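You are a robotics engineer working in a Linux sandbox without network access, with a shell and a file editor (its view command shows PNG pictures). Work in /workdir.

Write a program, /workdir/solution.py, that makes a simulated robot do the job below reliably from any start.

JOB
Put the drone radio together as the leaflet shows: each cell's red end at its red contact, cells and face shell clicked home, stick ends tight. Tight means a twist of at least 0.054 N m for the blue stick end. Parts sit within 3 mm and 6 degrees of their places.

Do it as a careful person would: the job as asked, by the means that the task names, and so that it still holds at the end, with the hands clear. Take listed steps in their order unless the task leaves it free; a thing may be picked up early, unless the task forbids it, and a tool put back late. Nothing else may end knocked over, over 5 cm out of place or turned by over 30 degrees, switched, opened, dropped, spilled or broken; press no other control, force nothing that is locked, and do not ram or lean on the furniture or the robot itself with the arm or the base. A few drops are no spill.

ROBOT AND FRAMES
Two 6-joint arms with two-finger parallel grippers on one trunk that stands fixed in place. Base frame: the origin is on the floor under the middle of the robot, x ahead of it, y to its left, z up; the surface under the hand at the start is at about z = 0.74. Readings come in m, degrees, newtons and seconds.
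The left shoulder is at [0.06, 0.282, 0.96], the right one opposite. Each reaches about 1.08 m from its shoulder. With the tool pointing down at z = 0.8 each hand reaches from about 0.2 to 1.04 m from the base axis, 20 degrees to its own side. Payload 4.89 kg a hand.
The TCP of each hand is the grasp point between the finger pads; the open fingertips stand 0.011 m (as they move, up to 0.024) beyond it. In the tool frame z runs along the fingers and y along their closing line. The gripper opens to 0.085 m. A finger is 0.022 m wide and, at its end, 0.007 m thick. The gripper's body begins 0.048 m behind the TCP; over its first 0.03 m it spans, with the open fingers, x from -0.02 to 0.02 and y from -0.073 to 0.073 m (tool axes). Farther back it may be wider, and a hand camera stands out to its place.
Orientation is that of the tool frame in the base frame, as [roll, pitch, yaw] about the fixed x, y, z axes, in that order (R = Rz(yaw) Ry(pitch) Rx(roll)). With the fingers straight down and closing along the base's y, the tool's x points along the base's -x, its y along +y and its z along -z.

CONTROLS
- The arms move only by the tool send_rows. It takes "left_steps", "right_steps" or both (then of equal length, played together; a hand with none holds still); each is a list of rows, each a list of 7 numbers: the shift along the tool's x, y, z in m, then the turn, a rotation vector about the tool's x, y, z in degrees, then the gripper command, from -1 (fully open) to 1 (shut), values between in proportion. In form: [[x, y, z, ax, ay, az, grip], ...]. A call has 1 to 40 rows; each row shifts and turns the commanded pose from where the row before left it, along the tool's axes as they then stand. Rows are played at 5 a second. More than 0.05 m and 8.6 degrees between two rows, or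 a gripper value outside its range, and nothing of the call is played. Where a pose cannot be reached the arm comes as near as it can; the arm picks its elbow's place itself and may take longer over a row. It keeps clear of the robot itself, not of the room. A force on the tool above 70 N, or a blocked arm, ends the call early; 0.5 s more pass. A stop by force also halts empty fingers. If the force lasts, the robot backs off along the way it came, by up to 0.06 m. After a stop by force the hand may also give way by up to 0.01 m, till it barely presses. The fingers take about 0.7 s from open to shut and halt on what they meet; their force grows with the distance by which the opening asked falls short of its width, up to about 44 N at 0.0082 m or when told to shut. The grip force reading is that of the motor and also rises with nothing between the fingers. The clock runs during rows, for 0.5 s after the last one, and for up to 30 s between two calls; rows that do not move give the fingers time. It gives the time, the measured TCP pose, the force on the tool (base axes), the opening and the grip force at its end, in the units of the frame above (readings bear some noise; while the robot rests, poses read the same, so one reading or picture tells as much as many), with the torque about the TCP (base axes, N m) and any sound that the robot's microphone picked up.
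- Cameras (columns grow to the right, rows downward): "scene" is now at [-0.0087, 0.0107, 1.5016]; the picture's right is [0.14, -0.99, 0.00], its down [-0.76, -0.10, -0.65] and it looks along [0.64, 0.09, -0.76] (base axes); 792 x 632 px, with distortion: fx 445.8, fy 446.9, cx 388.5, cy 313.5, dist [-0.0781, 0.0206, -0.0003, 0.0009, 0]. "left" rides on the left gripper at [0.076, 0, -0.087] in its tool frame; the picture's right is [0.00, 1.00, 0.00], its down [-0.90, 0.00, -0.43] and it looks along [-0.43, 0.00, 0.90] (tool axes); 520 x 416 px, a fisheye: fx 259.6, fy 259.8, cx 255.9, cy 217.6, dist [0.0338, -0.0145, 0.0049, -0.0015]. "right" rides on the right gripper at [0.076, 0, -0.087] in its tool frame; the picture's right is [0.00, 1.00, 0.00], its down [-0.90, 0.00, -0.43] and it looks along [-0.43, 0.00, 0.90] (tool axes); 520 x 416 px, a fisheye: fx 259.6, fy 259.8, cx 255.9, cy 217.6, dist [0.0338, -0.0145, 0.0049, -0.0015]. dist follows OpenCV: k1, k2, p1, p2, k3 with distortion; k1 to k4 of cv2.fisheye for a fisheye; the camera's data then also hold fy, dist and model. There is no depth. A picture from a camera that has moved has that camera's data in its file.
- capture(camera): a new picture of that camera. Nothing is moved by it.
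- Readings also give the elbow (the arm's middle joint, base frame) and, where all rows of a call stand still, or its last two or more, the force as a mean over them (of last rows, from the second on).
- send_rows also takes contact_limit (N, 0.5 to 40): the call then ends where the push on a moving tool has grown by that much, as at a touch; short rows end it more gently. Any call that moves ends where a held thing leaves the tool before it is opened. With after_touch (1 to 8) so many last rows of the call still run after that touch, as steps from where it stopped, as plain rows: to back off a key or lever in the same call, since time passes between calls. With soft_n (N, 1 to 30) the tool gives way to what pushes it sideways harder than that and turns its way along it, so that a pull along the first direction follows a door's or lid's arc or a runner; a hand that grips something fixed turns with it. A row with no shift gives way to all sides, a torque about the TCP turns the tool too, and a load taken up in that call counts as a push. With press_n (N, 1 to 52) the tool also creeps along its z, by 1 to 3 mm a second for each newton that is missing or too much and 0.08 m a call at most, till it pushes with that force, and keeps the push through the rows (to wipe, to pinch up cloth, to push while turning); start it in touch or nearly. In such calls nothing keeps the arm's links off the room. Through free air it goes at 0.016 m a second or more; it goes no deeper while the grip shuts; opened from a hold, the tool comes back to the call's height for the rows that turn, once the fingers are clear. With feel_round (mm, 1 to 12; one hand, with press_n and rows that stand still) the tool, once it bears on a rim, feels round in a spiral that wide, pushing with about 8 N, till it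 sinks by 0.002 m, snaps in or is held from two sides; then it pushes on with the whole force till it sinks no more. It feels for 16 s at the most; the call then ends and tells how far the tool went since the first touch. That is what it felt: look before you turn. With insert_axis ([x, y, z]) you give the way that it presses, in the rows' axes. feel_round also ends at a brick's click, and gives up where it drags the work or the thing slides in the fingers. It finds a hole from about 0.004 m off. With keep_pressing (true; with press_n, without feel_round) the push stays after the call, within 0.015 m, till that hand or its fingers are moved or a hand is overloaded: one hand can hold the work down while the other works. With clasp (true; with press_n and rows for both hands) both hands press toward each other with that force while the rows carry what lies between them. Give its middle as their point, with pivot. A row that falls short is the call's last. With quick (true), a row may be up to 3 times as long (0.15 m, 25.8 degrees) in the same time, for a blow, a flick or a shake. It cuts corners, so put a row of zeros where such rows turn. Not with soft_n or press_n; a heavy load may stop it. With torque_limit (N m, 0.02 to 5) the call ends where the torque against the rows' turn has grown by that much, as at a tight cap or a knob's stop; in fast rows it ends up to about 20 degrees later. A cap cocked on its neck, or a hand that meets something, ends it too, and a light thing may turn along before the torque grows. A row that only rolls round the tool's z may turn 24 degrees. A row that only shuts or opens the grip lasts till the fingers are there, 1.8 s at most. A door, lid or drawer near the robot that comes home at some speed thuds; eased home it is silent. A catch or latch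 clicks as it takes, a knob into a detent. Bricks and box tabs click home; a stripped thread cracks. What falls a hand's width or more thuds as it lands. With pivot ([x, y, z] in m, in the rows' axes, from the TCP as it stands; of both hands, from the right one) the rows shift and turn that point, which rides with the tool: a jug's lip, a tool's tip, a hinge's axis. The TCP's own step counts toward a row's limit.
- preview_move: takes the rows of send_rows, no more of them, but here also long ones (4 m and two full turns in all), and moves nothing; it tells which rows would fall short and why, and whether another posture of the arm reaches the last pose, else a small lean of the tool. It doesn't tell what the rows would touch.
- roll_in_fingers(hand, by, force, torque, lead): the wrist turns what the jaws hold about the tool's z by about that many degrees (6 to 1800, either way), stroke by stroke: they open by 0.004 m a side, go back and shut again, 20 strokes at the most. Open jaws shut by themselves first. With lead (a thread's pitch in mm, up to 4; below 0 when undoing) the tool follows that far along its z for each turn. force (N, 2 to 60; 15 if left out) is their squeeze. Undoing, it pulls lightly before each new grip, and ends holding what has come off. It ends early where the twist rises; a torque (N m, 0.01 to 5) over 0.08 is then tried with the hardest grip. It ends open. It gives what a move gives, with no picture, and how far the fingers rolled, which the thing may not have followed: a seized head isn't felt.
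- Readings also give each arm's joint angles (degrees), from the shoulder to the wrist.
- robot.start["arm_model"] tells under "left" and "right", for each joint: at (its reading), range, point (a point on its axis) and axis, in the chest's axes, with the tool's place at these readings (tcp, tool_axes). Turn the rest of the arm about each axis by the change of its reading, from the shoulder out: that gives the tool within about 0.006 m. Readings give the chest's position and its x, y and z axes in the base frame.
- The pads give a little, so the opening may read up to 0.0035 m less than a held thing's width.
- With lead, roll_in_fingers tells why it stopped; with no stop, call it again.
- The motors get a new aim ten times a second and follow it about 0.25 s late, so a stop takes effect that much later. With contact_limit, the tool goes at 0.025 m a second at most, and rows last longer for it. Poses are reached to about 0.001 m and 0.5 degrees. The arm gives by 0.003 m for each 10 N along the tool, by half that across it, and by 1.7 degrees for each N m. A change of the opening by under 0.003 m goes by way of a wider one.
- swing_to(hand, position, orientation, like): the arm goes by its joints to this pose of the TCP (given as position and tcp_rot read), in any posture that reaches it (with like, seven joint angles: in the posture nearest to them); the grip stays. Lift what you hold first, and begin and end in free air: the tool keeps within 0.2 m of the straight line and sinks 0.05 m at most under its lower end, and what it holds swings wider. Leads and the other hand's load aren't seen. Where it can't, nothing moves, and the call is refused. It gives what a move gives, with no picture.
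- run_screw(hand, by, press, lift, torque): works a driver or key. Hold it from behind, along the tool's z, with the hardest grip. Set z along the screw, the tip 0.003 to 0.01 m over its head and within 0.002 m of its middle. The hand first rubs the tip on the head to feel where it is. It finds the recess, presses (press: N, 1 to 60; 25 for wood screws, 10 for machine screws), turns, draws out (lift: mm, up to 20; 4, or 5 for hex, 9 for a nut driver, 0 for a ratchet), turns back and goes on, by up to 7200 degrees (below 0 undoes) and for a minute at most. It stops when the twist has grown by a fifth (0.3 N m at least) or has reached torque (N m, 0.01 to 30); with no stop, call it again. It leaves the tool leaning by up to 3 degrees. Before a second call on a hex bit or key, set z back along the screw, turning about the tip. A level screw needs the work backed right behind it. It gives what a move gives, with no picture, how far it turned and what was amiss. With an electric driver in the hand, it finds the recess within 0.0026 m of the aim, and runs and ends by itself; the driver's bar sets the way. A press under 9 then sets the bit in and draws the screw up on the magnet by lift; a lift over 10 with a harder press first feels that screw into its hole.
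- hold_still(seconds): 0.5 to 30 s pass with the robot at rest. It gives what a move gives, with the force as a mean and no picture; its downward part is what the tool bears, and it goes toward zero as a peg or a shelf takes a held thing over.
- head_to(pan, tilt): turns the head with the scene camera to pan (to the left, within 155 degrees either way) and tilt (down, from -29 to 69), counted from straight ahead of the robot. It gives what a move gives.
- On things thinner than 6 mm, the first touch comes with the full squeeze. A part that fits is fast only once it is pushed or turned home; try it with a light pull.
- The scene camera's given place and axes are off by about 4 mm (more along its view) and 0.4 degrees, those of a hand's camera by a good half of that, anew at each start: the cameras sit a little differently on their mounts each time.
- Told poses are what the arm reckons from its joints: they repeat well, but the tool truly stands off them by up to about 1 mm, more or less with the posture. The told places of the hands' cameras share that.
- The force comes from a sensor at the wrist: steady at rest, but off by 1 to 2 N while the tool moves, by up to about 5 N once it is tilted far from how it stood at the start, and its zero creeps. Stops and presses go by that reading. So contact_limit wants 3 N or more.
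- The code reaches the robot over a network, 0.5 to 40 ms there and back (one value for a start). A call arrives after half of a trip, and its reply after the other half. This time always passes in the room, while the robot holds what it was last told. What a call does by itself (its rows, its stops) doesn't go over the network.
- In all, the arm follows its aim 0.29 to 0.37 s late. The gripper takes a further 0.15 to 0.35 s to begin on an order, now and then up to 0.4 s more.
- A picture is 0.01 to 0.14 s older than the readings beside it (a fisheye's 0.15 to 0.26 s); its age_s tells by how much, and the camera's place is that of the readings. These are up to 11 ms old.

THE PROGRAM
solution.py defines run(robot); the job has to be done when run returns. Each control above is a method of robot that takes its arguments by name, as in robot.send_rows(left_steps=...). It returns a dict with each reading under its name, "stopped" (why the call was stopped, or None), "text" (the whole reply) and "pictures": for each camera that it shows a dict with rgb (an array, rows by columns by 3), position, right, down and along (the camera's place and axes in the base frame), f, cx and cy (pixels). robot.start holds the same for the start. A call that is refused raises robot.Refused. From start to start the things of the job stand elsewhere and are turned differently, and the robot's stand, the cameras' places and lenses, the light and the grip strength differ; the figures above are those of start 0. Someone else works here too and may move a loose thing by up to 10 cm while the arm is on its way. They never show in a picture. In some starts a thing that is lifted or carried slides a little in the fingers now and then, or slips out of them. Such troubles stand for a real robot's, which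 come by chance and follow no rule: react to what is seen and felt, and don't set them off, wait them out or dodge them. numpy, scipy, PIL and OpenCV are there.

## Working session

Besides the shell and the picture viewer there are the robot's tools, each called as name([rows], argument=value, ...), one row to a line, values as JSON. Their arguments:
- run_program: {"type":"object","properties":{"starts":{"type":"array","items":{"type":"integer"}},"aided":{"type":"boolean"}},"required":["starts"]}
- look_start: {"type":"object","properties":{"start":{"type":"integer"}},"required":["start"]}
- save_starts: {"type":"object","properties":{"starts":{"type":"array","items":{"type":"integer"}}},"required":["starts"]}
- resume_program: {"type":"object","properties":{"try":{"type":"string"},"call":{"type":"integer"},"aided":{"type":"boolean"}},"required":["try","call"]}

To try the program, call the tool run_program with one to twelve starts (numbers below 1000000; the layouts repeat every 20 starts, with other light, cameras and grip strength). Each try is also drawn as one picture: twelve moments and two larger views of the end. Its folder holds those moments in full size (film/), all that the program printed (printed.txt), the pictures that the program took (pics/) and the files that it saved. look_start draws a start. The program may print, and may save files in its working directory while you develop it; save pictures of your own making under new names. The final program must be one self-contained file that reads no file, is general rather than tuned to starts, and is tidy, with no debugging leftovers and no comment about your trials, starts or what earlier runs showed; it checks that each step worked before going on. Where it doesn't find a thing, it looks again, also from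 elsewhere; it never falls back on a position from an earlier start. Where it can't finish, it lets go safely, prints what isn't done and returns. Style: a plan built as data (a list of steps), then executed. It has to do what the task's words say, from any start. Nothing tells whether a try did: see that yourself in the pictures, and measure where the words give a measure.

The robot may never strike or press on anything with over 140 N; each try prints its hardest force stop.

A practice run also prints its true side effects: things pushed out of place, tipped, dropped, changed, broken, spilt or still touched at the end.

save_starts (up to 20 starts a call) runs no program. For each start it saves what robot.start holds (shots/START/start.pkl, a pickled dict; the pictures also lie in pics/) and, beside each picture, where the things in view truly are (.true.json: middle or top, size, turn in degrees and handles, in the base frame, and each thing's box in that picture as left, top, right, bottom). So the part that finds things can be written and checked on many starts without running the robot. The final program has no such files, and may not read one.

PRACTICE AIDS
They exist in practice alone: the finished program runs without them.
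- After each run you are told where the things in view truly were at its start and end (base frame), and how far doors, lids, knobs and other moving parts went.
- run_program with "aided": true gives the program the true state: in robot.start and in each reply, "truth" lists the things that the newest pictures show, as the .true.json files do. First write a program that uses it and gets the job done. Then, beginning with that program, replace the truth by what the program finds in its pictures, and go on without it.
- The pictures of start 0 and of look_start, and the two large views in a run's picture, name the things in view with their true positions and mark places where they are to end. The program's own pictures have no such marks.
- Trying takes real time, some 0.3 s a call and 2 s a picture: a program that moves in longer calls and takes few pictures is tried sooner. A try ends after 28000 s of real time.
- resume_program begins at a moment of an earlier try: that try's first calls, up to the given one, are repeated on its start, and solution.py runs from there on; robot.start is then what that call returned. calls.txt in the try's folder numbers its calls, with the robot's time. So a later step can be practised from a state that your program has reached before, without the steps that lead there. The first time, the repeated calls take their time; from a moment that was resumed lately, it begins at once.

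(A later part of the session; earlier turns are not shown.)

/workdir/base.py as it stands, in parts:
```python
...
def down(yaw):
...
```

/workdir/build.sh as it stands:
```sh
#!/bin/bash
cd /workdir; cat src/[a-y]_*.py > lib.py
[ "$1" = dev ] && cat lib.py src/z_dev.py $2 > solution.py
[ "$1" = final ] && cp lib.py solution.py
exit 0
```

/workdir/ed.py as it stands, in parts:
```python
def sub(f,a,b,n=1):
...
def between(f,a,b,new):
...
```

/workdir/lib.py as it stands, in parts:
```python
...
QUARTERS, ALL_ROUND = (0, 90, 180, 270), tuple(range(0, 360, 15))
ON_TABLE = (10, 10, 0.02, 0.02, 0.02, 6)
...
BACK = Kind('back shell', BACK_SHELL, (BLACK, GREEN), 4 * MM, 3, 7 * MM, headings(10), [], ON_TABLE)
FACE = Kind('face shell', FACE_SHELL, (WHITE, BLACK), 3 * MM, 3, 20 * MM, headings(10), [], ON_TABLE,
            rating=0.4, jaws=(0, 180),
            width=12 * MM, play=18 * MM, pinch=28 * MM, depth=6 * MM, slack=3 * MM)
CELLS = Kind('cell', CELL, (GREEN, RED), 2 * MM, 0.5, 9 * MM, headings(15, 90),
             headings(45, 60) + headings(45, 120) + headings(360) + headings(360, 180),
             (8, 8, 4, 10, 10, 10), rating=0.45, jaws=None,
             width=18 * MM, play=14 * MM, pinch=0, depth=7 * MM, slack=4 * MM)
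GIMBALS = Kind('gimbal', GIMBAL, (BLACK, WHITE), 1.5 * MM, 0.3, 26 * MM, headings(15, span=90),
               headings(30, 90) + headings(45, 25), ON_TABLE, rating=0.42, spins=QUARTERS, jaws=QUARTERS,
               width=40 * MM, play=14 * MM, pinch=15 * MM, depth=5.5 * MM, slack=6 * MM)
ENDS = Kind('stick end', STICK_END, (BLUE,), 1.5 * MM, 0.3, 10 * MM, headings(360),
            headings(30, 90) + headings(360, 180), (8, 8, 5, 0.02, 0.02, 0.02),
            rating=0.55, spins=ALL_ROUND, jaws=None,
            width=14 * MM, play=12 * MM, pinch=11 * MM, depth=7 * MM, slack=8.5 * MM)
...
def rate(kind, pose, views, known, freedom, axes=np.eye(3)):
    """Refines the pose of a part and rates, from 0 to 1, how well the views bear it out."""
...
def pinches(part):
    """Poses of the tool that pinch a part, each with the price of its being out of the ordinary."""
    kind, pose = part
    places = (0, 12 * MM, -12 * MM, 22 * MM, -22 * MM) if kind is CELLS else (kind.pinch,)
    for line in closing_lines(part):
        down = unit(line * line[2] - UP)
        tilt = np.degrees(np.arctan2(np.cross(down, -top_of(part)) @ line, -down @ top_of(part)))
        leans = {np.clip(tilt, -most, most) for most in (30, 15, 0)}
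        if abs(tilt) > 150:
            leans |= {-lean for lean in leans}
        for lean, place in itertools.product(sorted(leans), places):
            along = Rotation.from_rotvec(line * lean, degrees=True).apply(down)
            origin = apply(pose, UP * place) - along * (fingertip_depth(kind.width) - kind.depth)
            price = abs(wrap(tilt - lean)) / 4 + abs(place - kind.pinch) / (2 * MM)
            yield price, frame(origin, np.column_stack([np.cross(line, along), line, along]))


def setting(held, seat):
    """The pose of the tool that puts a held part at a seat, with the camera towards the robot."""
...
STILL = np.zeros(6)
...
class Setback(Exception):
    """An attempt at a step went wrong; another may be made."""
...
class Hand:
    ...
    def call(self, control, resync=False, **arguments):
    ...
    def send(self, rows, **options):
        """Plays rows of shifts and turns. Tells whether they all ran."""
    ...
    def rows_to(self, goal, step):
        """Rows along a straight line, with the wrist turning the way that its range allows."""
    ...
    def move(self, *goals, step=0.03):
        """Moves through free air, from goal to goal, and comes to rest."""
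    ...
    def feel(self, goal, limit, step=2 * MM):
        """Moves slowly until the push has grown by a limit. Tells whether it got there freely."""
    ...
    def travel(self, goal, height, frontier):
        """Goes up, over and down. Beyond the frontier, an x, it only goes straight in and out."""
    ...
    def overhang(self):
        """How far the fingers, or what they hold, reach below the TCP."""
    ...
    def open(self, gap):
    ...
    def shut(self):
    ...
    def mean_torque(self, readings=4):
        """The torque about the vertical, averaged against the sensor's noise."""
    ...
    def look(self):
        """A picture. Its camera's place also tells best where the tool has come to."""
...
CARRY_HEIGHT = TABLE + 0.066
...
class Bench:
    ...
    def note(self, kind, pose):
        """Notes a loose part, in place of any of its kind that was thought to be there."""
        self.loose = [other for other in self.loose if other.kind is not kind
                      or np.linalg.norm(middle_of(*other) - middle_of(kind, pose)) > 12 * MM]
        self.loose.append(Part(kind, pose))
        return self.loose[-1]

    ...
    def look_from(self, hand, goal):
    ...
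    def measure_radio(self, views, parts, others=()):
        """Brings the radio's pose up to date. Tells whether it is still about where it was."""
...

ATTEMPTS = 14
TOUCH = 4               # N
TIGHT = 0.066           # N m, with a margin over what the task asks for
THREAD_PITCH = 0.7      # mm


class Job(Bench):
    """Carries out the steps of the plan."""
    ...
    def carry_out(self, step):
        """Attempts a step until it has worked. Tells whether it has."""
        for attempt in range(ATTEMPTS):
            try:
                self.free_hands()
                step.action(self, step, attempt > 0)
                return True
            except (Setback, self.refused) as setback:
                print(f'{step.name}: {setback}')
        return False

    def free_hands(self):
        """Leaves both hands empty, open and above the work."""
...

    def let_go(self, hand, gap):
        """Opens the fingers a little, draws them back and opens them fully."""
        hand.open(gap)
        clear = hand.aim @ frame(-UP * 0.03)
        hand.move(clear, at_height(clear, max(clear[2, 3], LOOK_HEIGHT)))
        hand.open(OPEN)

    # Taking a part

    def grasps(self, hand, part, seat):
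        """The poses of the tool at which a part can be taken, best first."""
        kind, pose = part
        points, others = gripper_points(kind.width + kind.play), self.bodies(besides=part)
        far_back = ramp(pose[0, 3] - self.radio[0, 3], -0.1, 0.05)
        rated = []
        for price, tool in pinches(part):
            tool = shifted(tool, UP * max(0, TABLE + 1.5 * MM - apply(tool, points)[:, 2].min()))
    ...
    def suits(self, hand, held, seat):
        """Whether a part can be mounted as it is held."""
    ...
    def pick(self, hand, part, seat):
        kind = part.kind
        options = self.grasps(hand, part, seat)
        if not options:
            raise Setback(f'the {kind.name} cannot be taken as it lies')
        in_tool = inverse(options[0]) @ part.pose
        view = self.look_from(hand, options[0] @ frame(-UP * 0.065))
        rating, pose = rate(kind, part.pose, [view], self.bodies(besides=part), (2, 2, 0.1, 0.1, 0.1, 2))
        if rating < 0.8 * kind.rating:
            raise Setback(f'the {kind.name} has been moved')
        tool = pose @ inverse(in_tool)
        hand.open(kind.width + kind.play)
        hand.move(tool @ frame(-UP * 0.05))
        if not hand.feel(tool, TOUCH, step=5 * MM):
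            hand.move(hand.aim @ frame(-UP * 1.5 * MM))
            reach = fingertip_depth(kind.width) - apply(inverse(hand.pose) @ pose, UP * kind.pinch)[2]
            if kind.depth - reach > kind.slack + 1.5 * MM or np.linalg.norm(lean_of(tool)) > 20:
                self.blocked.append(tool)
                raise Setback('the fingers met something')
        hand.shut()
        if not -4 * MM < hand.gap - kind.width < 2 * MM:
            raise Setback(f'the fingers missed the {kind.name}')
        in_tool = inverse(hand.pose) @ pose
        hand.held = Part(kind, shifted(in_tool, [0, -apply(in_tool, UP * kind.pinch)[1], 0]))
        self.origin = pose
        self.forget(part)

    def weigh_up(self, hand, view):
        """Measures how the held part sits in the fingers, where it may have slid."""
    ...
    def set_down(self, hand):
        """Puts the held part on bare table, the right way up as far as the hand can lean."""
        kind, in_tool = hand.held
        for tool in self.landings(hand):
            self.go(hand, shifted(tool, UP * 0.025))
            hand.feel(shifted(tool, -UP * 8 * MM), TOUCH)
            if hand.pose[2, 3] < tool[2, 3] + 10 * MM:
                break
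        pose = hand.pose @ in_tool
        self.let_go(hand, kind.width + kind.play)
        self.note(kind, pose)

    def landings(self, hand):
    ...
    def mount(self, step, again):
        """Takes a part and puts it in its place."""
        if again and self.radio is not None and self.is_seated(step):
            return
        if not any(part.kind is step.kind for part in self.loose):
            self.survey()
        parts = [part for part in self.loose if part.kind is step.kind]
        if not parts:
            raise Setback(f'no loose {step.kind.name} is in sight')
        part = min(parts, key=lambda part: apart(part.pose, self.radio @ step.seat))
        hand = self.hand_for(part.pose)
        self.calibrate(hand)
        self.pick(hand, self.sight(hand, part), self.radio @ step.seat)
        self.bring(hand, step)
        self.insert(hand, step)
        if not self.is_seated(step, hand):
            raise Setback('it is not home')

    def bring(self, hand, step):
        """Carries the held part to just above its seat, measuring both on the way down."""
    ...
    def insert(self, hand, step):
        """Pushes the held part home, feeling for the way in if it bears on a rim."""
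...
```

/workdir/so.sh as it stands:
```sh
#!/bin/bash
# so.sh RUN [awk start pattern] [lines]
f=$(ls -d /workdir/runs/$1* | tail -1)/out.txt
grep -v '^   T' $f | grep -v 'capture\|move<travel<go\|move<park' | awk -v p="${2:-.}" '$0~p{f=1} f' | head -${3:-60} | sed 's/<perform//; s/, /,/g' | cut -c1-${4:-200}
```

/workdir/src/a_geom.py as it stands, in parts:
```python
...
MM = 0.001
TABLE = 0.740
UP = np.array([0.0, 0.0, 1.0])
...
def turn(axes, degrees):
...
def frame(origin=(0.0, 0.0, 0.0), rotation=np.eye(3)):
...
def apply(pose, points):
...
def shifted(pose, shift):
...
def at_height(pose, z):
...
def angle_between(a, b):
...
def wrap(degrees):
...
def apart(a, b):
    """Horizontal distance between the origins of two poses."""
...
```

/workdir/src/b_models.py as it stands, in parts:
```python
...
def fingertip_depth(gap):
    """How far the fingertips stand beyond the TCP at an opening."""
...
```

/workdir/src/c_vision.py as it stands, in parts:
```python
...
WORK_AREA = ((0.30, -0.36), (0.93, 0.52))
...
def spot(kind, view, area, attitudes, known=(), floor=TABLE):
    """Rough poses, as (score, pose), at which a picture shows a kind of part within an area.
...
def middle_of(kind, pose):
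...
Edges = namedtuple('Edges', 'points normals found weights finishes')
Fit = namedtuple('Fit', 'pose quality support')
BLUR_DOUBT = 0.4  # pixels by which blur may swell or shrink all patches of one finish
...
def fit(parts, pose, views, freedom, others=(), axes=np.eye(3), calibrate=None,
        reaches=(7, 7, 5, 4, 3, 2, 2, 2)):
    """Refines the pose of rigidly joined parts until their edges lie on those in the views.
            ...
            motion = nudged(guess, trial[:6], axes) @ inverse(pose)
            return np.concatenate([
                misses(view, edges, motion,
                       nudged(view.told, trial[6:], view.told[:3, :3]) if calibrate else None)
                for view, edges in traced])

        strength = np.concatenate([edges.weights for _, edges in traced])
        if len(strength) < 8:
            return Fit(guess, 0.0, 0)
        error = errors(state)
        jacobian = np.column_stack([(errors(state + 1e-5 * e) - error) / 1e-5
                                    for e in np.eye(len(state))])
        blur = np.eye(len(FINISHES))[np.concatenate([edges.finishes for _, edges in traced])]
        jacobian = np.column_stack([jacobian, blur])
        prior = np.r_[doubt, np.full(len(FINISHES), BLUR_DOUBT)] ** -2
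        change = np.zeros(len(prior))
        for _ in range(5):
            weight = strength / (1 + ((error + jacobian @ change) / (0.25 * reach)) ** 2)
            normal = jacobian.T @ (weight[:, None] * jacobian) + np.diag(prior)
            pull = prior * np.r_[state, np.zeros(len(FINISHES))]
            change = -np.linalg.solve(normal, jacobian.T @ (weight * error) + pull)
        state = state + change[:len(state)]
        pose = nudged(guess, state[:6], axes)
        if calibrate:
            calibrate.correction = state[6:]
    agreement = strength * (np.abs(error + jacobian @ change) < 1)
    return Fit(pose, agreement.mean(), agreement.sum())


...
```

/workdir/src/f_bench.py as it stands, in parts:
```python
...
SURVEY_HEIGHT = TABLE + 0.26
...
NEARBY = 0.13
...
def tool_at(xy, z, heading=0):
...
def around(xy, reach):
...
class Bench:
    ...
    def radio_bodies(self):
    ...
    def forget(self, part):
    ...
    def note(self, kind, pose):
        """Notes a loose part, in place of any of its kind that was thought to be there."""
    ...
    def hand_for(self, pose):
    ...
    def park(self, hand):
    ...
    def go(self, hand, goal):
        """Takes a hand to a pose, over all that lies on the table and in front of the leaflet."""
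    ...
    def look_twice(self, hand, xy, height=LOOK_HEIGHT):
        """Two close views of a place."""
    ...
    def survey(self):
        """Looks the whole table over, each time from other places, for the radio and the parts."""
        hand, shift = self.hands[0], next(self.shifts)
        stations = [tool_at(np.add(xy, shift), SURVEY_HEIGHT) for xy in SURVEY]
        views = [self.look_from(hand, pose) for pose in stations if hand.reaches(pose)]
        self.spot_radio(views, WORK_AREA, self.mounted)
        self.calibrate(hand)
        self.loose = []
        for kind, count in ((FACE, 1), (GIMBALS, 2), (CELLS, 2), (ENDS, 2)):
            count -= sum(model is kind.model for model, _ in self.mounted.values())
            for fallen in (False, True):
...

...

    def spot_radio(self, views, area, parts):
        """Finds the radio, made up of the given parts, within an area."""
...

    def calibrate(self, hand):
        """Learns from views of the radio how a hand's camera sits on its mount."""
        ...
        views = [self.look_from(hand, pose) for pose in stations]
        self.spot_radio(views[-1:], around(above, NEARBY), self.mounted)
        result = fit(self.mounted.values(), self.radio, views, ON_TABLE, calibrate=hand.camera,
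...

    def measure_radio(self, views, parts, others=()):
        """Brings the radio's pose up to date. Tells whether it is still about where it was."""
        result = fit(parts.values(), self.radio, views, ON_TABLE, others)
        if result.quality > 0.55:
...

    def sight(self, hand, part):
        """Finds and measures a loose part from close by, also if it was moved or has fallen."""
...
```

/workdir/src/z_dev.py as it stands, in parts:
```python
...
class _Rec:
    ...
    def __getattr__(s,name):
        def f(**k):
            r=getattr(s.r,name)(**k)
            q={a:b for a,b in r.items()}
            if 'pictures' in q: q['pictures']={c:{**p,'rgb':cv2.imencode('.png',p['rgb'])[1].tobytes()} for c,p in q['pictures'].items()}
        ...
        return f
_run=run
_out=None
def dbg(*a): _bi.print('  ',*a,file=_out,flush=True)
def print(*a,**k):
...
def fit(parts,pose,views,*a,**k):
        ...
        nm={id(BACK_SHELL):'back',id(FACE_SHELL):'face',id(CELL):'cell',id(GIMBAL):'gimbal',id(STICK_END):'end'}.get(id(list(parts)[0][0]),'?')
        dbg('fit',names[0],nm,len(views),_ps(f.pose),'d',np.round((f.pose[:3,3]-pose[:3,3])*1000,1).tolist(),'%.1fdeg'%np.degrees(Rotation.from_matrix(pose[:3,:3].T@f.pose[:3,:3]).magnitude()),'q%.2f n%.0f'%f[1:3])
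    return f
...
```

```bash
cd /workdir; for s in 120 124; do echo == $s; grep -v '^   T' runs/021_start$s/out.txt | grep 'roll_in\|twists\|measure_radio\|!!!' | awk '/roll_in/{f=1} f' | sed 's/tighten<carry_out<run roll_in_fingers//; s/F\[.*g2[0-9.]*\/0//; s/the twist at the wrist rose to the torque asked for/TW/' | cut -c1-150 | head -42; done
```

```text
== 120
#190 t411 ['left',720,0.7,15,0.066] l p[609.6,78.4,809.0] r[179.4,-0.4,-179.8]  fingers rolled: 720.0 | strokes: 6
#194 t474 ['left',720,0.7,15,0.066] l p[610.5,77.2,807.8] r[179.8,-0.1,-179.6]  fingers rolled: 710.0 | strokes: 7 | stopped: TW
   twists [0.    0.085 0.102] 
   !!! first stick end: the left arm fell short
   fit measure_radio back 2 [657.4, 101.0, 740.0] [-178.1, 0.0, -0.1] d [0.4, -0.4, 0.0] 0.2deg q1.00 n1197
#223 t522 ['left',720,0.7,15,0.066] l p[610.5,77.5,808.9] r[-179.9,0.4,174.0]  fingers rolled: 1.0 | strokes: 2 | stopped: TW
   twists [0.    0.09  0.073] 
   fit measure_radio back 2 [658.4, 97.8, 740.0] [178.3, 0.0, -0.1] d [1.0, -3.2, -0.0] 3.6deg q1.00 n1175
   fit measure_radio back 1 [658.8, 97.7, 740.0] [178.3, 0.0, -0.1] d [0.4, -0.1, -0.0] 0.0deg q0.97 n497
   fit measure_radio back 1 [658.7, 97.6, 739.9] [178.3, 0.0, -0.1] d [-0.1, -0.1, -0.0] 0.0deg q0.97 n466
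   fit measure_radio back 2 [660.2, 94.6, 739.9] [178.1, 0.0, -0.1] d [1.5, -3.0, -0.0] 0.2deg q0.99 n1317
#275 t664 ['left',720,0.7,15,0.066] l p[708.8,72.1,809.2] r[-179.4,0.3,-179.6]  fingers rolled: 720.0 | strokes: 6
#279 t727 ['left',720,0.7,15,0.066] l p[707.5,69.3,809.0] r[179.7,-0.6,-179.7]  fingers rolled: 710.0 | strokes: 7 | stopped: TW
   twists [0.    0.074 0.078] 
   !!! second stick end: the left arm fell short
   fit measure_radio back 2 [660.3, 95.0, 739.9] [177.0, 0.0, -0.1] d [0.1, 0.4, -0.0] 1.1deg q0.99 n1303
#308 t776 ['left',720,0.7,15,0.066] l p[707.5,70.8,809.5] r[179.9,0.5,174.5]  fingers rolled: 1.0 | strokes: 2 | stopped: TW
   twists [0.    0.093 0.109] 
   !!! second stick end: the left arm fell short
   fit measure_radio back 2 [660.4, 95.5, 739.9] [176.2, 0.0, -0.1] d [0.2, 0.5, -0.0] 0.8deg q0.99 n1305
#337 t825 ['left',720,0.7,15,0.066] l p[706.9,70.2,809.1] r[-180.0,-0.1,175.8]  fingers rolled: 1.0 | strokes: 2 | stopped: TW
   twists [0.    0.069 0.086] 
   !!! second stick end: the left arm fell short
   fit measure_radio back 2 [664.3, 101.8, 739.9] [167.6, 0.0, -0.1] d [3.9, 6.3, -0.0] 8.6deg q0.99 n1259
#366 t874 ['left',720,0.7,15,0.066] l p[706.6,70.0,809.3] r[180.0,0.3,175.5]  fingers rolled: 1.0 | strokes: 2 | stopped: TW
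   twists [0.    0.068 0.105] 
   !!! second stick end: the left arm fell short
   fit measure_radio back 2 [663.6, 101.1, 739.9] [167.9, 0.0, -0.1] d [-0.7, -0.6, 0.0] 0.3deg q0.21 n262
   fit measure_radio back 2 [663.9, 101.0, 739.9] [168.0, 0.0, -0.1] d [-0.4, -0.8, 0.0] 0.4deg q0.13 n153
#395 t922 ['left',720,0.7,15,0.066] l p[707.1,70.5,809.2] r[179.9,-0.1,174.5]  fingers rolled: 1.0 | strokes: 2 | stopped: TW
   twists [0.    0.068 0.075] 
   !!! second stick end: the left arm fell short
   fit measure_radio back 2 [663.6, 102.0, 739.9] [167.4, 0.0, -0.1] d [-0.7, 0.2, -0.0] 0.2deg q0.22 n280
   fit measure_radio back 2 [663.9, 101.9, 739.9] [167.4, 0.0, -0.1] d [-0.4, 0.2, 0.0] 0.2deg q0.14 n161
#424 t971 ['left',720,0.7,15,0.066] l p[706.8,70.4,809.6] r[-180.0,0.1,175.1]  fingers rolled: 1.0 | strokes: 2 | stopped: TW
   twists [0.    0.097 0.097] 
   !!! second stick end: the left arm fell short
   fit measure_radio back 2 [664.2, 103.7, 739.9] [165.1, 0.0, -0.1] d [-0.1, 1.9, 0.0] 2.5deg q0.21 n268
   fit measure_radio back 2 [664.3, 103.6, 739.9] [165.2, 0.0, -0.1] d [0.0, 1.8, 0.0] 2.4deg q0.13 n154
#453 t1021 ['left',720,0.7,15,0.066] l p[707.0,70.2,808.9] r[-179.9,-0.1,175.2]  fingers rolled: 1.0 | strokes: 2 | stopped: TW
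   twists [0.    0.078 0.088] 
   !!! second stick end: the left arm fell short
== 124
#191 t412 ['left',720,0.7,15,0.066] l p[752.4,107.2,807.8] r[179.7,0.5,179.9]  fingers rolled: 720.0 | strokes: 6
#195 t467 ['left',720,0.7,15,0.066] l p[751.6,107.3,808.3] r[-179.9,0.3,66.8]  fingers rolled: 654.0 | strokes: 6 | stopped: TW
   twists [0.    0.088 0.104] 
   !!! first stick end: the left arm fell short
   fit measure_radio back 2 [712.9, 142.7, 740.1] [-67.2, -0.0, 0.0] d [-0.1, -0.1, 0.0] 0.2deg q0.98 n1081
#224 t519 ['left',720,0.7,15,0.066] l p[751.6,107.1,808.9] r[-180.0,-0.2,175.5]  fingers rolled: 1.0 | strokes: 2 | stopped: TW
   twists [0.    0.084 0.091] 
   !!! first stick end: the left arm fell short
   fit measure_radio back 2 [717.2, 146.8, 740.1] [-73.7, -0.0, 0.0] d [4.4, 4.1, 0.0] 6.6deg q0.99 n986
#253 t567 ['left',720,0.7,15,0.066] l p[751.6,106.7,808.5] r[-179.9,-0.1,175.3]  fingers rolled: 1.0 | strokes: 2 | stopped: TW
   twists [0.    0.088 0.094] 
   !!! first stick end: the left arm fell short
   fit measure_radio back 2 [716.0, 145.8, 740.1] [-72.1, -0.0, 0.0] d [-1.2, -1.0, 0.0] 1.6deg q0.20 n197
   fit measure_radio back 2 [716.2, 145.8, 740.1] [-72.2, -0.0, 0.0] d [-1.0, -1.0, 0.0] 1.5deg q0.12 n114
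#282 t617 ['left',720,0.7,15,0.066] l p[752.2,107.3,809.4] r[-179.9,-0.1,175.7]  fingers rolled: 1.0 | strokes: 2 | stopped: TW
   twists [0.    0.077 0.077] 
   !!! first stick end: the left arm fell short
   fit measure_radio back 2 [716.1, 145.7, 740.1] [-72.0, -0.0, 0.0] d [-1.1, -1.1, -0.0] 1.8deg q0.19 n188
   fit measure_radio back 2 [716.2, 145.6, 740.1] [-71.8, -0.0, 0.0] d [-1.0, -1.2, 0.0] 1.9deg q0.14 n126
#311 t669 ['left',720,0.7,15,0.066] l p[752.0,106.9,809.5] r[-179.9,-0.2,174.6] F[-0.39,0.4,0.57] Tz0.02 g19.9/0 fingers rolled: 1.0 | strokes: 2 | st
   twists [0.    0.088 0.108] 
   !!! first stick end: the left arm fell short
   fit measure_radio back 2 [718.8, 148.1, 740.1] [-75.8, -0.0, 0.0] d [1.6, 1.3, 0.0] 2.1deg q0.21 n200
   fit measure_radio back 2 [718.9, 148.0, 740.1] [-75.7, -0.0, 0.0] d [1.7, 1.1, 0.0] 2.0deg q0.14 n122
#340 t720 ['left',720,0.7,15,0.066] l p[752.4,107.0,808.6] r[-180.0,-0.4,175.5]  fingers rolled: 1.0 | strokes: 2 | stopped: TW
   twists [0.    0.107 0.107] 
   !!! first stick end: the left arm fell short
   fit measure_radio back 2 [716.9, 146.1, 740.1] [-72.9, -0.0, 0.0] d [-0.3, -0.7, -0.0] 0.8deg q0.18 n178
   fit measure_radio back 2 [717.0, 146.0, 740.1] [-72.8, -0.0, 0.0] d [-0.2, -0.8, -0.0] 0.9deg q0.11 n101
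#369 t769 ['left',720,0.7,15,0.066] l p[752.1,107.6,809.0] r[179.9,0.4,175.3]  fingers rolled: 1.0 | strokes: 2 | stopped: TW
   twists [0.    0.091 0.091] 
   !!! first stick end: the left arm fell short
   fit measure_radio back 2 [716.2, 145.9, 740.1] [-72.6, -0.0, 0.0] d [-1.0, -0.9, 0.0] 1.1deg q0.20 n192
   fit measure_radio back 2 [716.3, 145.8, 740.1] [-72.5, -0.0, 0.0] d [-1.0, -1.0, 0.0] 1.2deg q0.14 n127
#398 t820 ['left',720,0.7,15,0.066] l p[751.7,107.2,809.7] r[-180.0,-0.3,174.9]  fingers rolled: 1.0 | strokes: 2 | stopped: TW
   twists [0.    0.086 0.136] 
   !!! first stick end: the left arm fell short
   fit measure_radio back 2 [717.2, 147.9, 740.1] [-74.9, -0.0, 0.0] d [0.0, 1.1, 0.0] 1.2deg q0.19 n180
   fit measure_radio back 2 [717.4, 147.9, 740.1] [-74.9, -0.0, 0.0] d [0.2, 1.1, 0.0] 1.2deg q0.12 n109
#427 t870 ['left',720,0.7,15,0.066] l p[751.7,107.1,808.9] r[-179.9,0.0,175.1]  fingers rolled: 1.0 | strokes: 2 | stopped: TW
   twists [0.    0.091 0.097] 
   !!! first stick end: the left arm fell short
```

```bash
cd /workdir; grep -v '^   T' runs/021_start125/out.txt | grep -n 'face' | head -8 | cut -c1-200; ./so.sh 021_start125 '>>> second gimbal' 75 210
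```

```text
27:   sight face shell 8  0.70 [578, 358, 757]  ; 0.06 [861, -41, 757]  ; 0.05 [494, 396, 757] 
163:   sight face shell 2  0.80 [578, 359, 757] 
166:   fit rate face 1 [577.7, 358.4, 740.0] [101.4, 0.0, 0.0] d [0.2, -0.2, 0.0] 0.0deg q0.82 n339
171:   !!! face shell: the face shell has to be taken afresh
173:   !!! face shell: the face shell slipped out of the fingers
183:   fit rate face 2 [615.9, 65.1, 752.1] [-117.0, 0.2, 2.1] d [1.6, 4.0, -2.1] 2.2deg q0.06 n47
184:   >>> face shell True 0.0 [-4.2 -0.4 -2.1] 2.1
189:   sight face shell 2  0.80 [575, 358, 757]  ; 0.03 [496, 432, 757] 
   >>> second gimbal True 0.9 [ 0.4 -0.3  0.8] 0.1
   sight face shell 2  0.80 [578,359,757] 
   fit rate face 1 [577.7,358.4,740.0] [101.4,0.0,0.0] d [0.2,-0.2,0.0] 0.0deg q0.82 n339
#124 t238 open<pick<mount [1] l p[578.3,358.9,850.8] r[-180.0,0.0,-168.6] F[0.22,-0.29,0.17] Tz0.03 g30.0/0 
#125 t240 move<pick<mount [5] l p[577.0,358.5,835.9] r[-180.0,0.0,-168.6] F[0.39,-0.17,0.33] Tz0.03 g30.0/0 
#126 t243 feel<pick<mount [13,4] l p[577.8,358.9,786.1] r[-180.0,0.0,-168.6] F[0.28,-0.21,0.51] Tz0.03 g30.0/0 
#127 t244 open<shut<pick [1] l p[577.8,358.9,786.1] r[-180.0,0.0,-168.6] F[0.29,-0.17,0.76] Tz0.01 g12.0/33 
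   !!! face shell: the face shell has to be taken afresh
   !!! face shell: the face shell slipped out of the fingers
#129 t248 open<let_go<free_hands [1] l p[577.6,358.6,810.8] r[-180.0,0.0,-168.6] F[0.24,-0.17,-0.09] Tz-0.02 g7.9/0 
#130 t250 move<let_go<free_hands [7] l p[577.4,358.7,844.9] r[-180.0,0.0,-168.6] F[0.61,-0.38,-0.53] Tz-0.01 g7.9/0 
#131 t251 open<let_go<free_hands [1] l p[577.4,358.7,844.9] r[-180.0,0.0,-168.6] F[0.71,-0.44,-0.49] Tz0.0 g85.2/0 
   fit measure_radio back 2 [614.5,60.9,740.0] [-117.2,0.0,-0.0] d [0.2,-0.1,0.0] 0.0deg q0.24 n230
   fit measure_radio back 2 [614.3,61.1,740.0] [-117.3,0.0,-0.0] d [0.0,0.1,0.0] 0.0deg q0.91 n1441
   fit rate face 2 [615.9,65.1,752.1] [-117.0,0.2,2.1] d [1.6,4.0,-2.1] 2.2deg q0.06 n47
   >>> face shell True 0.0 [-4.2 -0.4 -2.1] 2.1
   sight face shell 2  0.80 [575,358,757]  ; 0.03 [496,432,757] 
   fit rate face 1 [575.1,358.3,740.0] [102.1,0.0,0.0] d [0.1,-0.2,0.0] 0.0deg q1.00 n412
#142 t268 open<pick<mount [1] l p[575.3,358.6,850.8] r[-180.0,-0.1,-167.9] F[0.43,-0.13,-0.01] Tz0.01 g30.0/0 
#143 t270 move<pick<mount [5] l p[574.8,358.0,835.6] r[-180.0,-0.1,-167.9] F[0.46,-0.42,0.22] Tz0.01 g30.0/0 
#144 t273 feel<pick<mount [12,4] l p[574.7,357.9,785.6] r[-180.0,-0.1,-167.9] F[0.17,-0.24,-0.01] Tz0.02 g30.0/0 
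#145 t274 open<shut<pick [1] l p[574.7,357.9,785.7] r[-180.0,-0.1,-167.9] F[0.09,-0.31,0.26] Tz-0.01 g12.0/33 
   !!! face shell: the face shell has to be taken afresh
#147 t279 feel<set_down<free_hands [19,4] l p[574.8,357.9,785.7] r[-180.0,0.0,-167.8] F[-0.3,-0.6,1.3] Tz-0.03 g12.0/33 stopped in row 16 (left hand): TOUCH
#148 t281 open<let_go<set_down [1] l p[574.7,357.9,785.7] r[-180.0,0.0,-167.9] F[0.16,-0.58,0.16] Tz0.02 g30.0/0 
#149 t283 move<let_go<set_down [7] l p[574.4,357.9,844.8] r[-180.0,0.0,-167.9] F[0.19,-0.3,-0.07] Tz-0.01 g30.0/0 
#150 t284 open<let_go<set_down [1] l p[574.4,357.9,844.8] r[-180.0,0.0,-167.9] F[0.34,-0.35,-0.29] Tz0.0 g85.2/0 
   fit measure_radio back 2 [614.6,61.1,740.0] [-117.3,0.0,-0.0] d [0.3,-0.0,0.0] 0.0deg q0.25 n231
   fit measure_radio back 2 [614.4,61.2,740.0] [-117.3,0.0,-0.0] d [0.1,0.1,0.0] 0.0deg q0.91 n1484
   fit rate face 2 [616.2,65.3,751.8] [-117.0,0.7,1.2] d [1.8,4.1,-2.4] 1.5deg q0.06 n46
   >>> face shell True 0.0 [-4.4 -0.3 -2.4] 1.5
   sight face shell 2  0.79 [575,358,757]  ; 0.02 [489,421,757] 
   fit rate face 1 [575.0,357.8,740.0] [102.1,-0.0,0.0] d [0.2,-0.2,-0.0] 0.0deg q0.92 n380
#161 t301 open<pick<mount [1] l p[575.2,357.9,851.9] r[179.9,0.0,-167.6] F[0.48,-0.25,-0.45] Tz-0.01 g30.4/0 
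#162 t303 move<pick<mount [5] l p[574.8,357.9,835.9] r[179.9,-0.1,-168.0] F[0.5,-0.31,-0.07] Tz0.01 g30.4/0 
#163 t306 feel<pick<mount [13,4] l p[574.9,357.7,786.1] r[179.9,-0.1,-168.0] F[0.55,-0.49,0.19] Tz0.02 g30.4/0 
#164 t308 open<shut<pick [1] l p[574.9,357.7,786.2] r[179.9,-0.1,-168.0] F[0.46,-0.48,0.3] Tz0.03 g12.0/33 
   !!! face shell: the face shell has to be taken afresh
   !!! face shell: the face shell slipped out of the fingers
#166 t311 open<let_go<free_hands [1] l p[574.3,357.8,810.9] r[179.9,-0.1,-168.0] F[0.36,-0.12,-0.38] Tz-0.01 g7.9/0 
#167 t313 move<let_go<free_hands [7] l p[574.8,357.8,844.6] r[179.9,-0.1,-168.0] F[0.22,-0.31,-0.43] Tz0.01 g7.9/0 
#168 t315 open<let_go<free_hands [1] l p[574.8,357.8,844.6] r[179.9,-0.1,-168.0] F[0.22,-0.28,-0.35] Tz0.0 g85.2/0 
   fit measure_radio back 2 [614.3,61.0,740.0] [-117.2,0.0,-0.0] d [-0.1,-0.2,0.0] 0.1deg q0.24 n229
   fit measure_radio back 2 [614.2,61.2,740.1] [-117.3,0.0,-0.0] d [-0.2,-0.0,0.0] 0.0deg q0.91 n1442
   fit rate face 2 [616.1,65.3,752.5] [-117.1,-0.3,1.8] d [1.9,4.1,-1.7] 1.9deg q0.06 n46
   >>> face shell True 0.0 [-4.5 -0.2 -1.7] 1.9
   sight face shell 2  0.80 [573,361,757] 
   fit rate face 1 [573.0,361.2,740.0] [102.4,-0.0,0.0] d [-0.3,0.1,0.0] 0.0deg q1.00 n410
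#179 t332 open<pick<mount [1] l p[573.3,361.1,851.1] r[180.0,0.1,-167.5] F[0.34,-0.55,-0.11] Tz0.0 g30.0/0 
#180 t334 move<pick<mount [5] l p[573.3,360.8,836.2] r[180.0,0.1,-167.5] F[0.57,-0.32,0.09] Tz0.03 g30.0/0 
#181 t336 feel<pick<mount [12,4] l p[573.6,360.9,785.9] r[180.0,0.1,-167.5] F[0.22,-0.52,0.07] Tz0.01 g30.0/0 
#182 t338 open<shut<pick [1] l p[573.6,360.9,785.9] r[179.9,0.2,-167.5] F[0.16,-0.55,0.25] Tz0.03 g12.0/33 
   !!! face shell: the face shell has to be taken afresh
#184 t344 feel<set_down<free_hands [19,4] l p[574.4,361.5,785.8] r[180.0,0.2,-167.5] F[0.2,-0.6,-0.1] Tz0.0 g12.0/33 stopped in row 16 (left hand): TOUCH
#185 t345 open<let_go<set_down [1] l p[574.4,361.5,785.8] r[180.0,0.2,-167.5] F[0.24,-0.63,0.1] Tz0.0 g30.0/0 
#186 t346 move<let_go<set_down [6] l p[573.7,361.3,845.4] r[180.0,0.2,-167.5] F[-0.08,-0.45,-0.41] Tz-0.01 g30.0/0 
#187 t348 open<let_go<set_down [1] l p[573.7,361.3,845.4] r[180.0,0.2,-167.5] F[0.24,-0.38,-0.5] Tz-0.01 g85.2/0 
   fit measure_radio back 2 [614.6,61.0,740.1] [-117.3,0.0,-0.0] d [0.4,-0.2,0.0] 0.0deg q0.24 n229
   fit measure_radio back 2 [614.4,61.2,740.1] [-117.3,0.0,-0.0] d [0.2,-0.0,0.0] 0.0deg q0.90 n1430
   fit rate face 2 [619.2,67.6,748.9] [-115.1,-1.8,4.4] d [4.8,6.4,-5.4] 5.2deg q0.04 n28
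   >>> face shell True 0.0 [-7.9  1.3 -5.4] 4.8
   sight face shell 2  0.80 [574,362,757] 
   fit rate face 1 [574.2,361.5,740.0] [102.5,-0.0,0.0] d [0.0,-0.1,0.0] 0.0deg q0.99 n407
#198 t364 open<pick<mount [1] l p[573.7,361.1,851.3] r[179.9,0.0,-167.7] F[0.22,-0.34,-0.29] Tz-0.01 g29.5/0 
#199 t366 move<pick<mount [5] l p[573.6,361.9,835.7] r[179.9,0.0,-167.2] F[0.54,-0.46,-0.01] Tz0.03 g29.5/0 
#200 t369 feel<pick<mount [12,4] l p[574.1,361.9,785.9] r[179.9,0.0,-167.2] F[0.46,-0.63,0.05] Tz0.02 g29.5/0 
#201 t370 open<shut<pick [1] l p[574.0,361.9,785.9] r[179.9,0.0,-167.2] F[0.33,-0.59,0.23] Tz0.02 g12.0/33 
   !!! face shell: the face shell has to be taken afresh
#203 t376 feel<set_down<free_hands [19,4] l p[574.3,361.8,786.0] r[179.9,0.1,-167.2] F[0.4,-0.5,-0.4] Tz0.02 g12.0/32 stopped in row 16 (left hand): TOUCH
#204 t377 open<let_go<set_down [1] l p[574.3,361.8,786.0] r[179.9,0.1,-167.2] F[0.4,-0.36,0.03] Tz0.03 g30.0/0 
#205 t379 move<let_go<set_down [7] l p[574.0,361.8,844.8] r[179.9,0.1,-167.2] F[0.17,-0.64,-0.11] Tz-0.02 g30.0/0 
#206 t381 open<let_go<set_down [1] l p[574.0,361.8,844.9] r[179.9,0.1,-167.2] F[0.35,-0.71,-0.35] Tz-0.02 g85.2/0 
   fit measure_radio back 2 [614.4,60.8,740.1] [-117.3,0.0,-0.0] d [-0.0,-0.4,0.0] 0.0deg q0.25 n237
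   fit measure_radio back 2 [614.2,60.9,740.1] [-117.3,0.0,-0.0] d [-0.2,-0.3,0.0] 0.0deg q0.91 n1448
   fit rate face 2 [618.0,67.4,748.3] [-114.9,-0.3,6.2] d [3.8,6.5,-5.9] 6.6deg q0.05 n34
```

```bash
cd /workdir; cat ed.py; cat > /tmp/e1.py <<'EOF'
from ed import *
between('g_', "    def bring(self, hand, step):", "    def insert(self, hand, step):", '''    def bring(self, hand, step):
        """Carries the held part to just above its seat, measuring both on the way down.

        The face shell hides the radio, which is therefore measured from beside it.
        """
        hides = step.kind is FACE
        tool = self.setting_for(hand, step)
        aside = -np.copysign(0.14, tool[0, 1]) * tool[:3, 1] * hides
        view = self.look_from(hand, at_height(shifted(tool, aside), CARRY_HEIGHT + hand.overhang()))
        for last in (False, True):
            held = self.weigh_up(hand, view)
            if not (hides and last or self.measure_radio([view], self.mounted, [held])):
                raise Setback('the radio has been moved')
            hand.travel(shifted(self.setting_for(hand, step), UP * (step.lead_in - 2 * MM * last)),
                        CARRY_HEIGHT + hand.overhang())
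            view = None if last else hand.look()

    def setting_for(self, hand, step):
        if not self.suits(hand, hand.held, self.radio @ step.seat):
            raise Setback(f'the {step.kind.name} has to be taken afresh')
        return setting(hand.held, self.radio @ step.seat)

''')
EOF
echo
```

```text
def sub(f,a,b,n=1):
    f='/workdir/src/'+[x for x in __import__('os').listdir('/workdir/src') if x.startswith(f)][0]
    s=open(f).read(); assert s.count(a)>=1,(f,a); assert n==0 or s.count(a)==n,(f,a,s.count(a)); open(f,'w').write(s.replace(a,b))
def between(f,a,b,new):
    f='/workdir/src/'+[x for x in __import__('os').listdir('/workdir/src') if x.startswith(f)][0]
    s=open(f).read(); i=s.index(a); j=s.index(b,i+1) if b else len(s); open(f,'w').write(s[:i]+new+s[j:])
```

```bash
cd /workdir; cat > /tmp/e1.py <<'EOF'
from ed import *
between('g_', "    def bring(self, hand, step):", None, '''    def bring(self, hand, step):
        """Carries the held part to just above its seat, measuring both on the way down."""
        tool, radio = self.setting_for(hand, step), self.radio
        hides_radio = step.kind is FACE
        if hides_radio:
            tool = shifted(tool, -np.copysign(0.14, tool[0, 1]) * tool[:3, 1])
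        self.take_stock(hand, at_height(tool, CARRY_HEIGHT + hand.overhang()), True)
        if hides_radio and apart(radio, self.radio) < 2 * MM:
            self.radio = radio
        self.take_stock(hand, shifted(self.setting_for(hand, step), UP * step.lead_in), not hides_radio)
        hand.move(shifted(self.setting_for(hand, step), UP * (step.lead_in - 2 * MM)))

    def setting_for(self, hand, step):
        if not self.suits(hand, hand.held, self.radio @ step.seat):
            raise Setback(f'the {step.kind.name} has to be taken afresh')
        return setting(hand.held, self.radio @ step.seat)

    def take_stock(self, hand, tool, radio_shows):
        view = self.look_from(hand, tool)
        held = self.weigh_up(hand, view)
        if radio_shows and not self.measure_radio([view], self.mounted, [held]):
            raise Setback('the radio has been moved')

    def insert(self, hand, step):
        """Pushes the held part home, feeling for the way in if it bears on a rim."""
        tool = setting(hand.held, self.radio @ step.seat)
        hand.sounds = ''
        hand.feel(shifted(tool, -UP * 8 * MM), step.push)
        if hand.pose[2, 3] - tool[2, 3] > 2.5 * MM and 'snap' not in hand.sounds:
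            hand.send([STILL] * 3, press_n=max(step.push, 8), feel_round=3)
        if step.clicks and 'snap' not in hand.sounds:
            hand.feel(shifted(hand.aim, -UP * 12 * MM), 1.6 * step.push)
        self.release(hand, 8 * MM)

    def is_seated(self, step, hand):
        """Looks at the radio and tells whether the part of a step is in its place."""
        kind = step.kind
        before = {name: part for name, part in self.mounted.items() if name != step.name}
        after = {**before, step.name: (kind.model, step.seat)}
        views = self.find_radio(hand, [after, before])
        self.mounted = before
        if not views:
            return False
        seat = self.radio @ step.seat
        rating, pose = rate(kind, seat, views, self.radio_bodies(), (3, 3, 5, 4, 4, 4))
        dbg('>>>', step.name, round(rating, 2), np.round(self.radio[:3,:3].T@(pose-seat)[:3, 3] / MM, 1), round(angle_between(pose[:3, 2], seat[:3, 2]),1))
        if rating < kind.rating:
            return False
        part = self.note(kind, pose)
        if (apart(pose, seat) < 2 * MM and abs(pose[2, 3] - seat[2, 3]) < step.leeway
                and angle_between(pose[:3, 2], seat[:3, 2]) < 4):
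            self.forget(part)
            self.mounted = after
        return self.mounted is after

    def tighten(self, step, again):
        """Screws a stick end down and proves the twist that it bears."""
        if again:
            self.mount(step, again)
        kind, seat = step.kind, self.radio @ step.seat
        home = step._replace(seat=shifted(step.seat, -UP * THREAD_LENGTH), leeway=1.8 * MM)
        grip = apply(seat, UP * (kind.pinch - kind.depth + fingertip_depth(kind.width) - THREAD_LENGTH))
        hand, tool = self.hand_for(seat), tool_at(grip, grip[2])
        self.go(hand, shifted(tool, UP * 0.03))
        hand.open(kind.width + kind.play)
        for _ in range(6):
            if not hand.feel(tool, TOUCH, step=5 * MM):
                raise Setback('the fingers met something')
            reply = hand.call('roll_in_fingers', resync=True, hand=hand.side, by=720,
                              lead=THREAD_PITCH, force=15, torque=SNUG)
            hand.open(kind.width + kind.play)
            hand.move(shifted(tool, UP * 2 * MM))
            if 'twist' in reply['text'] and self.bears_twist(hand, tool, kind):
                self.let_go(hand, kind.width + kind.play)
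                if not self.is_seated(home, hand):
                    raise Setback('it is stiff but not down')
                return
        raise Setback('it does not come tight')

    def bears_twist(self, hand, tool, kind):
        """Turns a stick end on in small steps until the torque stays above what is asked for.

        The hand bears down meanwhile, so that the radio does not turn along.
        """
        hand.move(shifted(tool, UP * MM))
        hand.shut()
        hand.feel(shifted(tool, -UP * 2 * MM), TOUCH)
        zero, twists = hand.mean_torque(), [0]
        while len(twists) < 12 and min(twists[-2:]) < TIGHT:
            hand.send(hand.rows_to(hand.aim @ frame(rotation=turn('z', 2.5)), MM))
            twists.append(hand.mean_torque() - zero)
        dbg('twists', np.round(twists, 3), hand.sounds)
        hand.open(kind.width + kind.play)
        return min(twists[-2:]) >= TIGHT


Step = namedtuple('Step', 'action name kind seat leeway lead_in push clicks')


def seat(x, y, z, rotation=np.eye(3)):
    """A part's place in the back shell, in millimetres."""
    return frame(np.array([x, y, z]) * MM, rotation)


PLAN = [
    Step(Job.mount, 'first cell', CELLS, seat(40, -31, 17, turn('y', 90)), 2 * MM, 18 * MM, 12, True),
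    Step(Job.mount, 'second cell', CELLS, seat(-40, -31, 17, turn('y', 90)), 2 * MM, 18 * MM, 12, True),
    Step(Job.mount, 'first gimbal', GIMBALS, seat(48, 22, 4.5), 2 * MM, 14 * MM, 8, False),
    Step(Job.mount, 'second gimbal', GIMBALS, seat(-48, 22, 4.5), 2 * MM, 14 * MM, 8, False),
    Step(Job.mount, 'face shell', FACE, seat(0, 0, 14.2), 1.5 * MM, 24 * MM, 12, True),
    Step(Job.mount, 'first stick end', ENDS, seat(48, 22, 43.5), 3.5 * MM, 11 * MM, 5, False),
    Step(Job.tighten, 'first stick end', ENDS, seat(48, 22, 43.5), 3.5 * MM, 11 * MM, 5, False),
    Step(Job.mount, 'second stick end', ENDS, seat(-48, 22, 43.5), 3.5 * MM, 11 * MM, 5, False),
    Step(Job.tighten, 'second stick end', ENDS, seat(-48, 22, 43.5), 3.5 * MM, 11 * MM, 5, False),
]


def title(step):
    return f'{step.action.__name__} the {step.name}'


def run(robot):
    job = Job(robot)
    undone = list(PLAN)
    while undone and job.carry_out(undone[0]):
        undone.pop(0)
    try:
        job.free_hands()
        for hand in job.hands:
            job.park(hand)
    except (Setback, robot.Refused) as setback:
        print(f'The hands could not be drawn clear: {setback}')
    print('Not done: ' + ', '.join(map(title, undone)) if undone else 'The radio is together.')
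''')
sub('g_', "print(f'{step.name}: {setback}')", "print(f'{title(step)}: {setback}')")
sub('g_', """TIGHT = 0.066           # N m, with a margin over what the task asks for
THREAD_PITCH = 0.7      # mm
""", """SNUG = 0.05             # N m
TIGHT = 0.066           # N m, with a margin over what the task asks for
THREAD_PITCH = 0.7      # mm
THREAD_LENGTH = 2.5 * MM
""")
sub('g_', "ATTEMPTS = 14", "ATTEMPTS = 10")
sub('g_', """        if again and self.radio is not None and self.is_seated(step):
            return
""", """        if again and self.radio is not None and self.is_seated(step, self.hand_for(self.radio)):
            return
""")
sub('g_', """        pose = hand.pose @ in_tool
        self.let_go(hand, kind.width + kind.play)
        self.note(kind, pose)
""", """        self.release(hand, kind.play)
""")
sub('g_', """    # Taking a part
""", """    def release(self, hand, play):
        \"\"\"Lets go of the held part, which counts as loose until it is seen in its seat.\"\"\"
        kind, in_tool = hand.held
        self.note(kind, hand.pose @ in_tool)
        self.let_go(hand, hand.gap + play)

    # Taking a part
""")
sub('g_', "if not -4 * MM < hand.gap - kind.width < 2 * MM:", "if not kind.width / 2 < hand.gap < kind.width + 2 * MM:")
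sub('d_', """rating=0.4, jaws=(0, 180),
            width=12 * MM, play=18 * MM,""", """rating=0.4, jaws=QUARTERS,
            width=20 * MM, play=12 * MM,""")
sub('d_', """            price = abs(wrap(tilt - lean)) / 4 + abs(place - kind.pinch) / (2 * MM)
""", """            price = abs(wrap(tilt - lean)) / 4 + abs(place - kind.pinch) / (2 * MM)
            price += kind is FACE and abs(line @ pose[:3, 1])   # the lug's narrow ends hold less well
""")
between('f_', "    def spot_radio(self, views, area, parts):", "    def calibrate(self, hand):", '''    def spot_radio(self, views, area, builds):
        """Searches an area for the radio, in any of its possible builds. Tells whether it is there."""
        fits = []
        for parts in builds:
            kind, rise = (FACE, parts[FACE.name][1][2, 3]) if FACE.name in parts else (BACK, 0)
            spots = [(score, pose, view) for view in views
                     for score, pose in spot(kind, view, area, kind.attitudes, floor=TABLE + rise)[:2]]
            fits += [fit(parts.values(), at_height(pose, TABLE), [view], ON_TABLE)
                     for _, pose, view in sorted(spots, key=lambda found: -found[0])[:6]]
        return self.adopt(max(fits, key=lambda result: result.quality, default=Fit(None, 0)))

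    def measure_radio(self, views, parts, others=()):
        """Brings the radio's pose up to date. Tells whether it is still about where it was."""
        return self.adopt(fit(parts.values(), self.radio, views, ON_TABLE, others))

    def adopt(self, result):
        if result.quality > 0.53:
            self.radio = result.pose
        return result.quality > 0.53

    def find_radio(self, hand, builds):
        """Two close views in which the radio has been measured; none if it cannot be made out."""
        self.calibrate(hand)
        for _ in range(2):
            place = self.radio[:3, 3]
            views = self.look_twice(hand, place)
            if any(self.measure_radio(views, parts) for parts in builds):
                return views
            views += self.look_twice(hand, place - [0.04, 0, 0], SURVEY_HEIGHT - 0.04)
            if not self.spot_radio(views, around(place, NEARBY), builds):
                break
        return []

''')
between('f_', '''    def measure_radio(self, views, parts, others=()):
        """Brings the radio's pose up to date. Tells whether it is still about where it was."""
        result = fit''', "    def sight(self, hand, part):", "")
sub('f_', "        self.spot_radio(views, WORK_AREA, self.mounted)\n", """        if not self.spot_radio(views, WORK_AREA, [self.mounted]) and self.radio is None:
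            raise Setback('the radio is not in sight')
""")
sub('f_', "self.spot_radio(views[-1:], around(above, NEARBY), self.mounted)", "self.spot_radio(views[-1:], around(above, NEARBY), [self.mounted])")
sub('c_', "Fit = namedtuple('Fit', 'pose quality support')", "Fit = namedtuple('Fit', 'pose quality')")
sub('c_', "return Fit(guess, 0.0, 0)", "return Fit(guess, 0.0)")
sub('c_', """    agreement = strength * (np.abs(error + jacobian @ change) < 1)
    return Fit(pose, agreement.mean(), agreement.sum())""", """    return Fit(pose, np.mean(strength * (np.abs(error + jacobian @ change) < 1)))""")
sub('z_', "'q%.2f n%.0f'%f[1:3]", "'q%.2f'%f[1]")
sub('z_', "            r=getattr(s.r,name)(**k)\n", "            if _tm.time()-_T0>1800: raise RuntimeError('dev time limit')\n            r=getattr(s.r,name)(**k)\n")
sub('z_', "_run=run\n", "_run=run\n_T0=_tm.time()\n")
EOF
python /tmp/e1.py 2>&1 || PYTHONPATH=. python /tmp/e1.py; ./build.sh dev; python -c "import solution"; grep -n "def measure_radio" src/f_bench.py
```

```text
126:    def measure_radio(self, views, parts, others=()):
```

```bash
cd /workdir; cat > /tmp/e1.py <<'EOF'
from ed import *
sub('f_', "or np.linalg.norm(middle_of(*other) - middle_of(kind, pose)) > 12 * MM]", "or np.linalg.norm((middle_of(*other) - middle_of(kind, pose))[:2]) > 12 * MM]")
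EOF
PYTHONPATH=. python /tmp/e1.py; ./build.sh dev; python -c "import solution"
```

```text
(no output)
```

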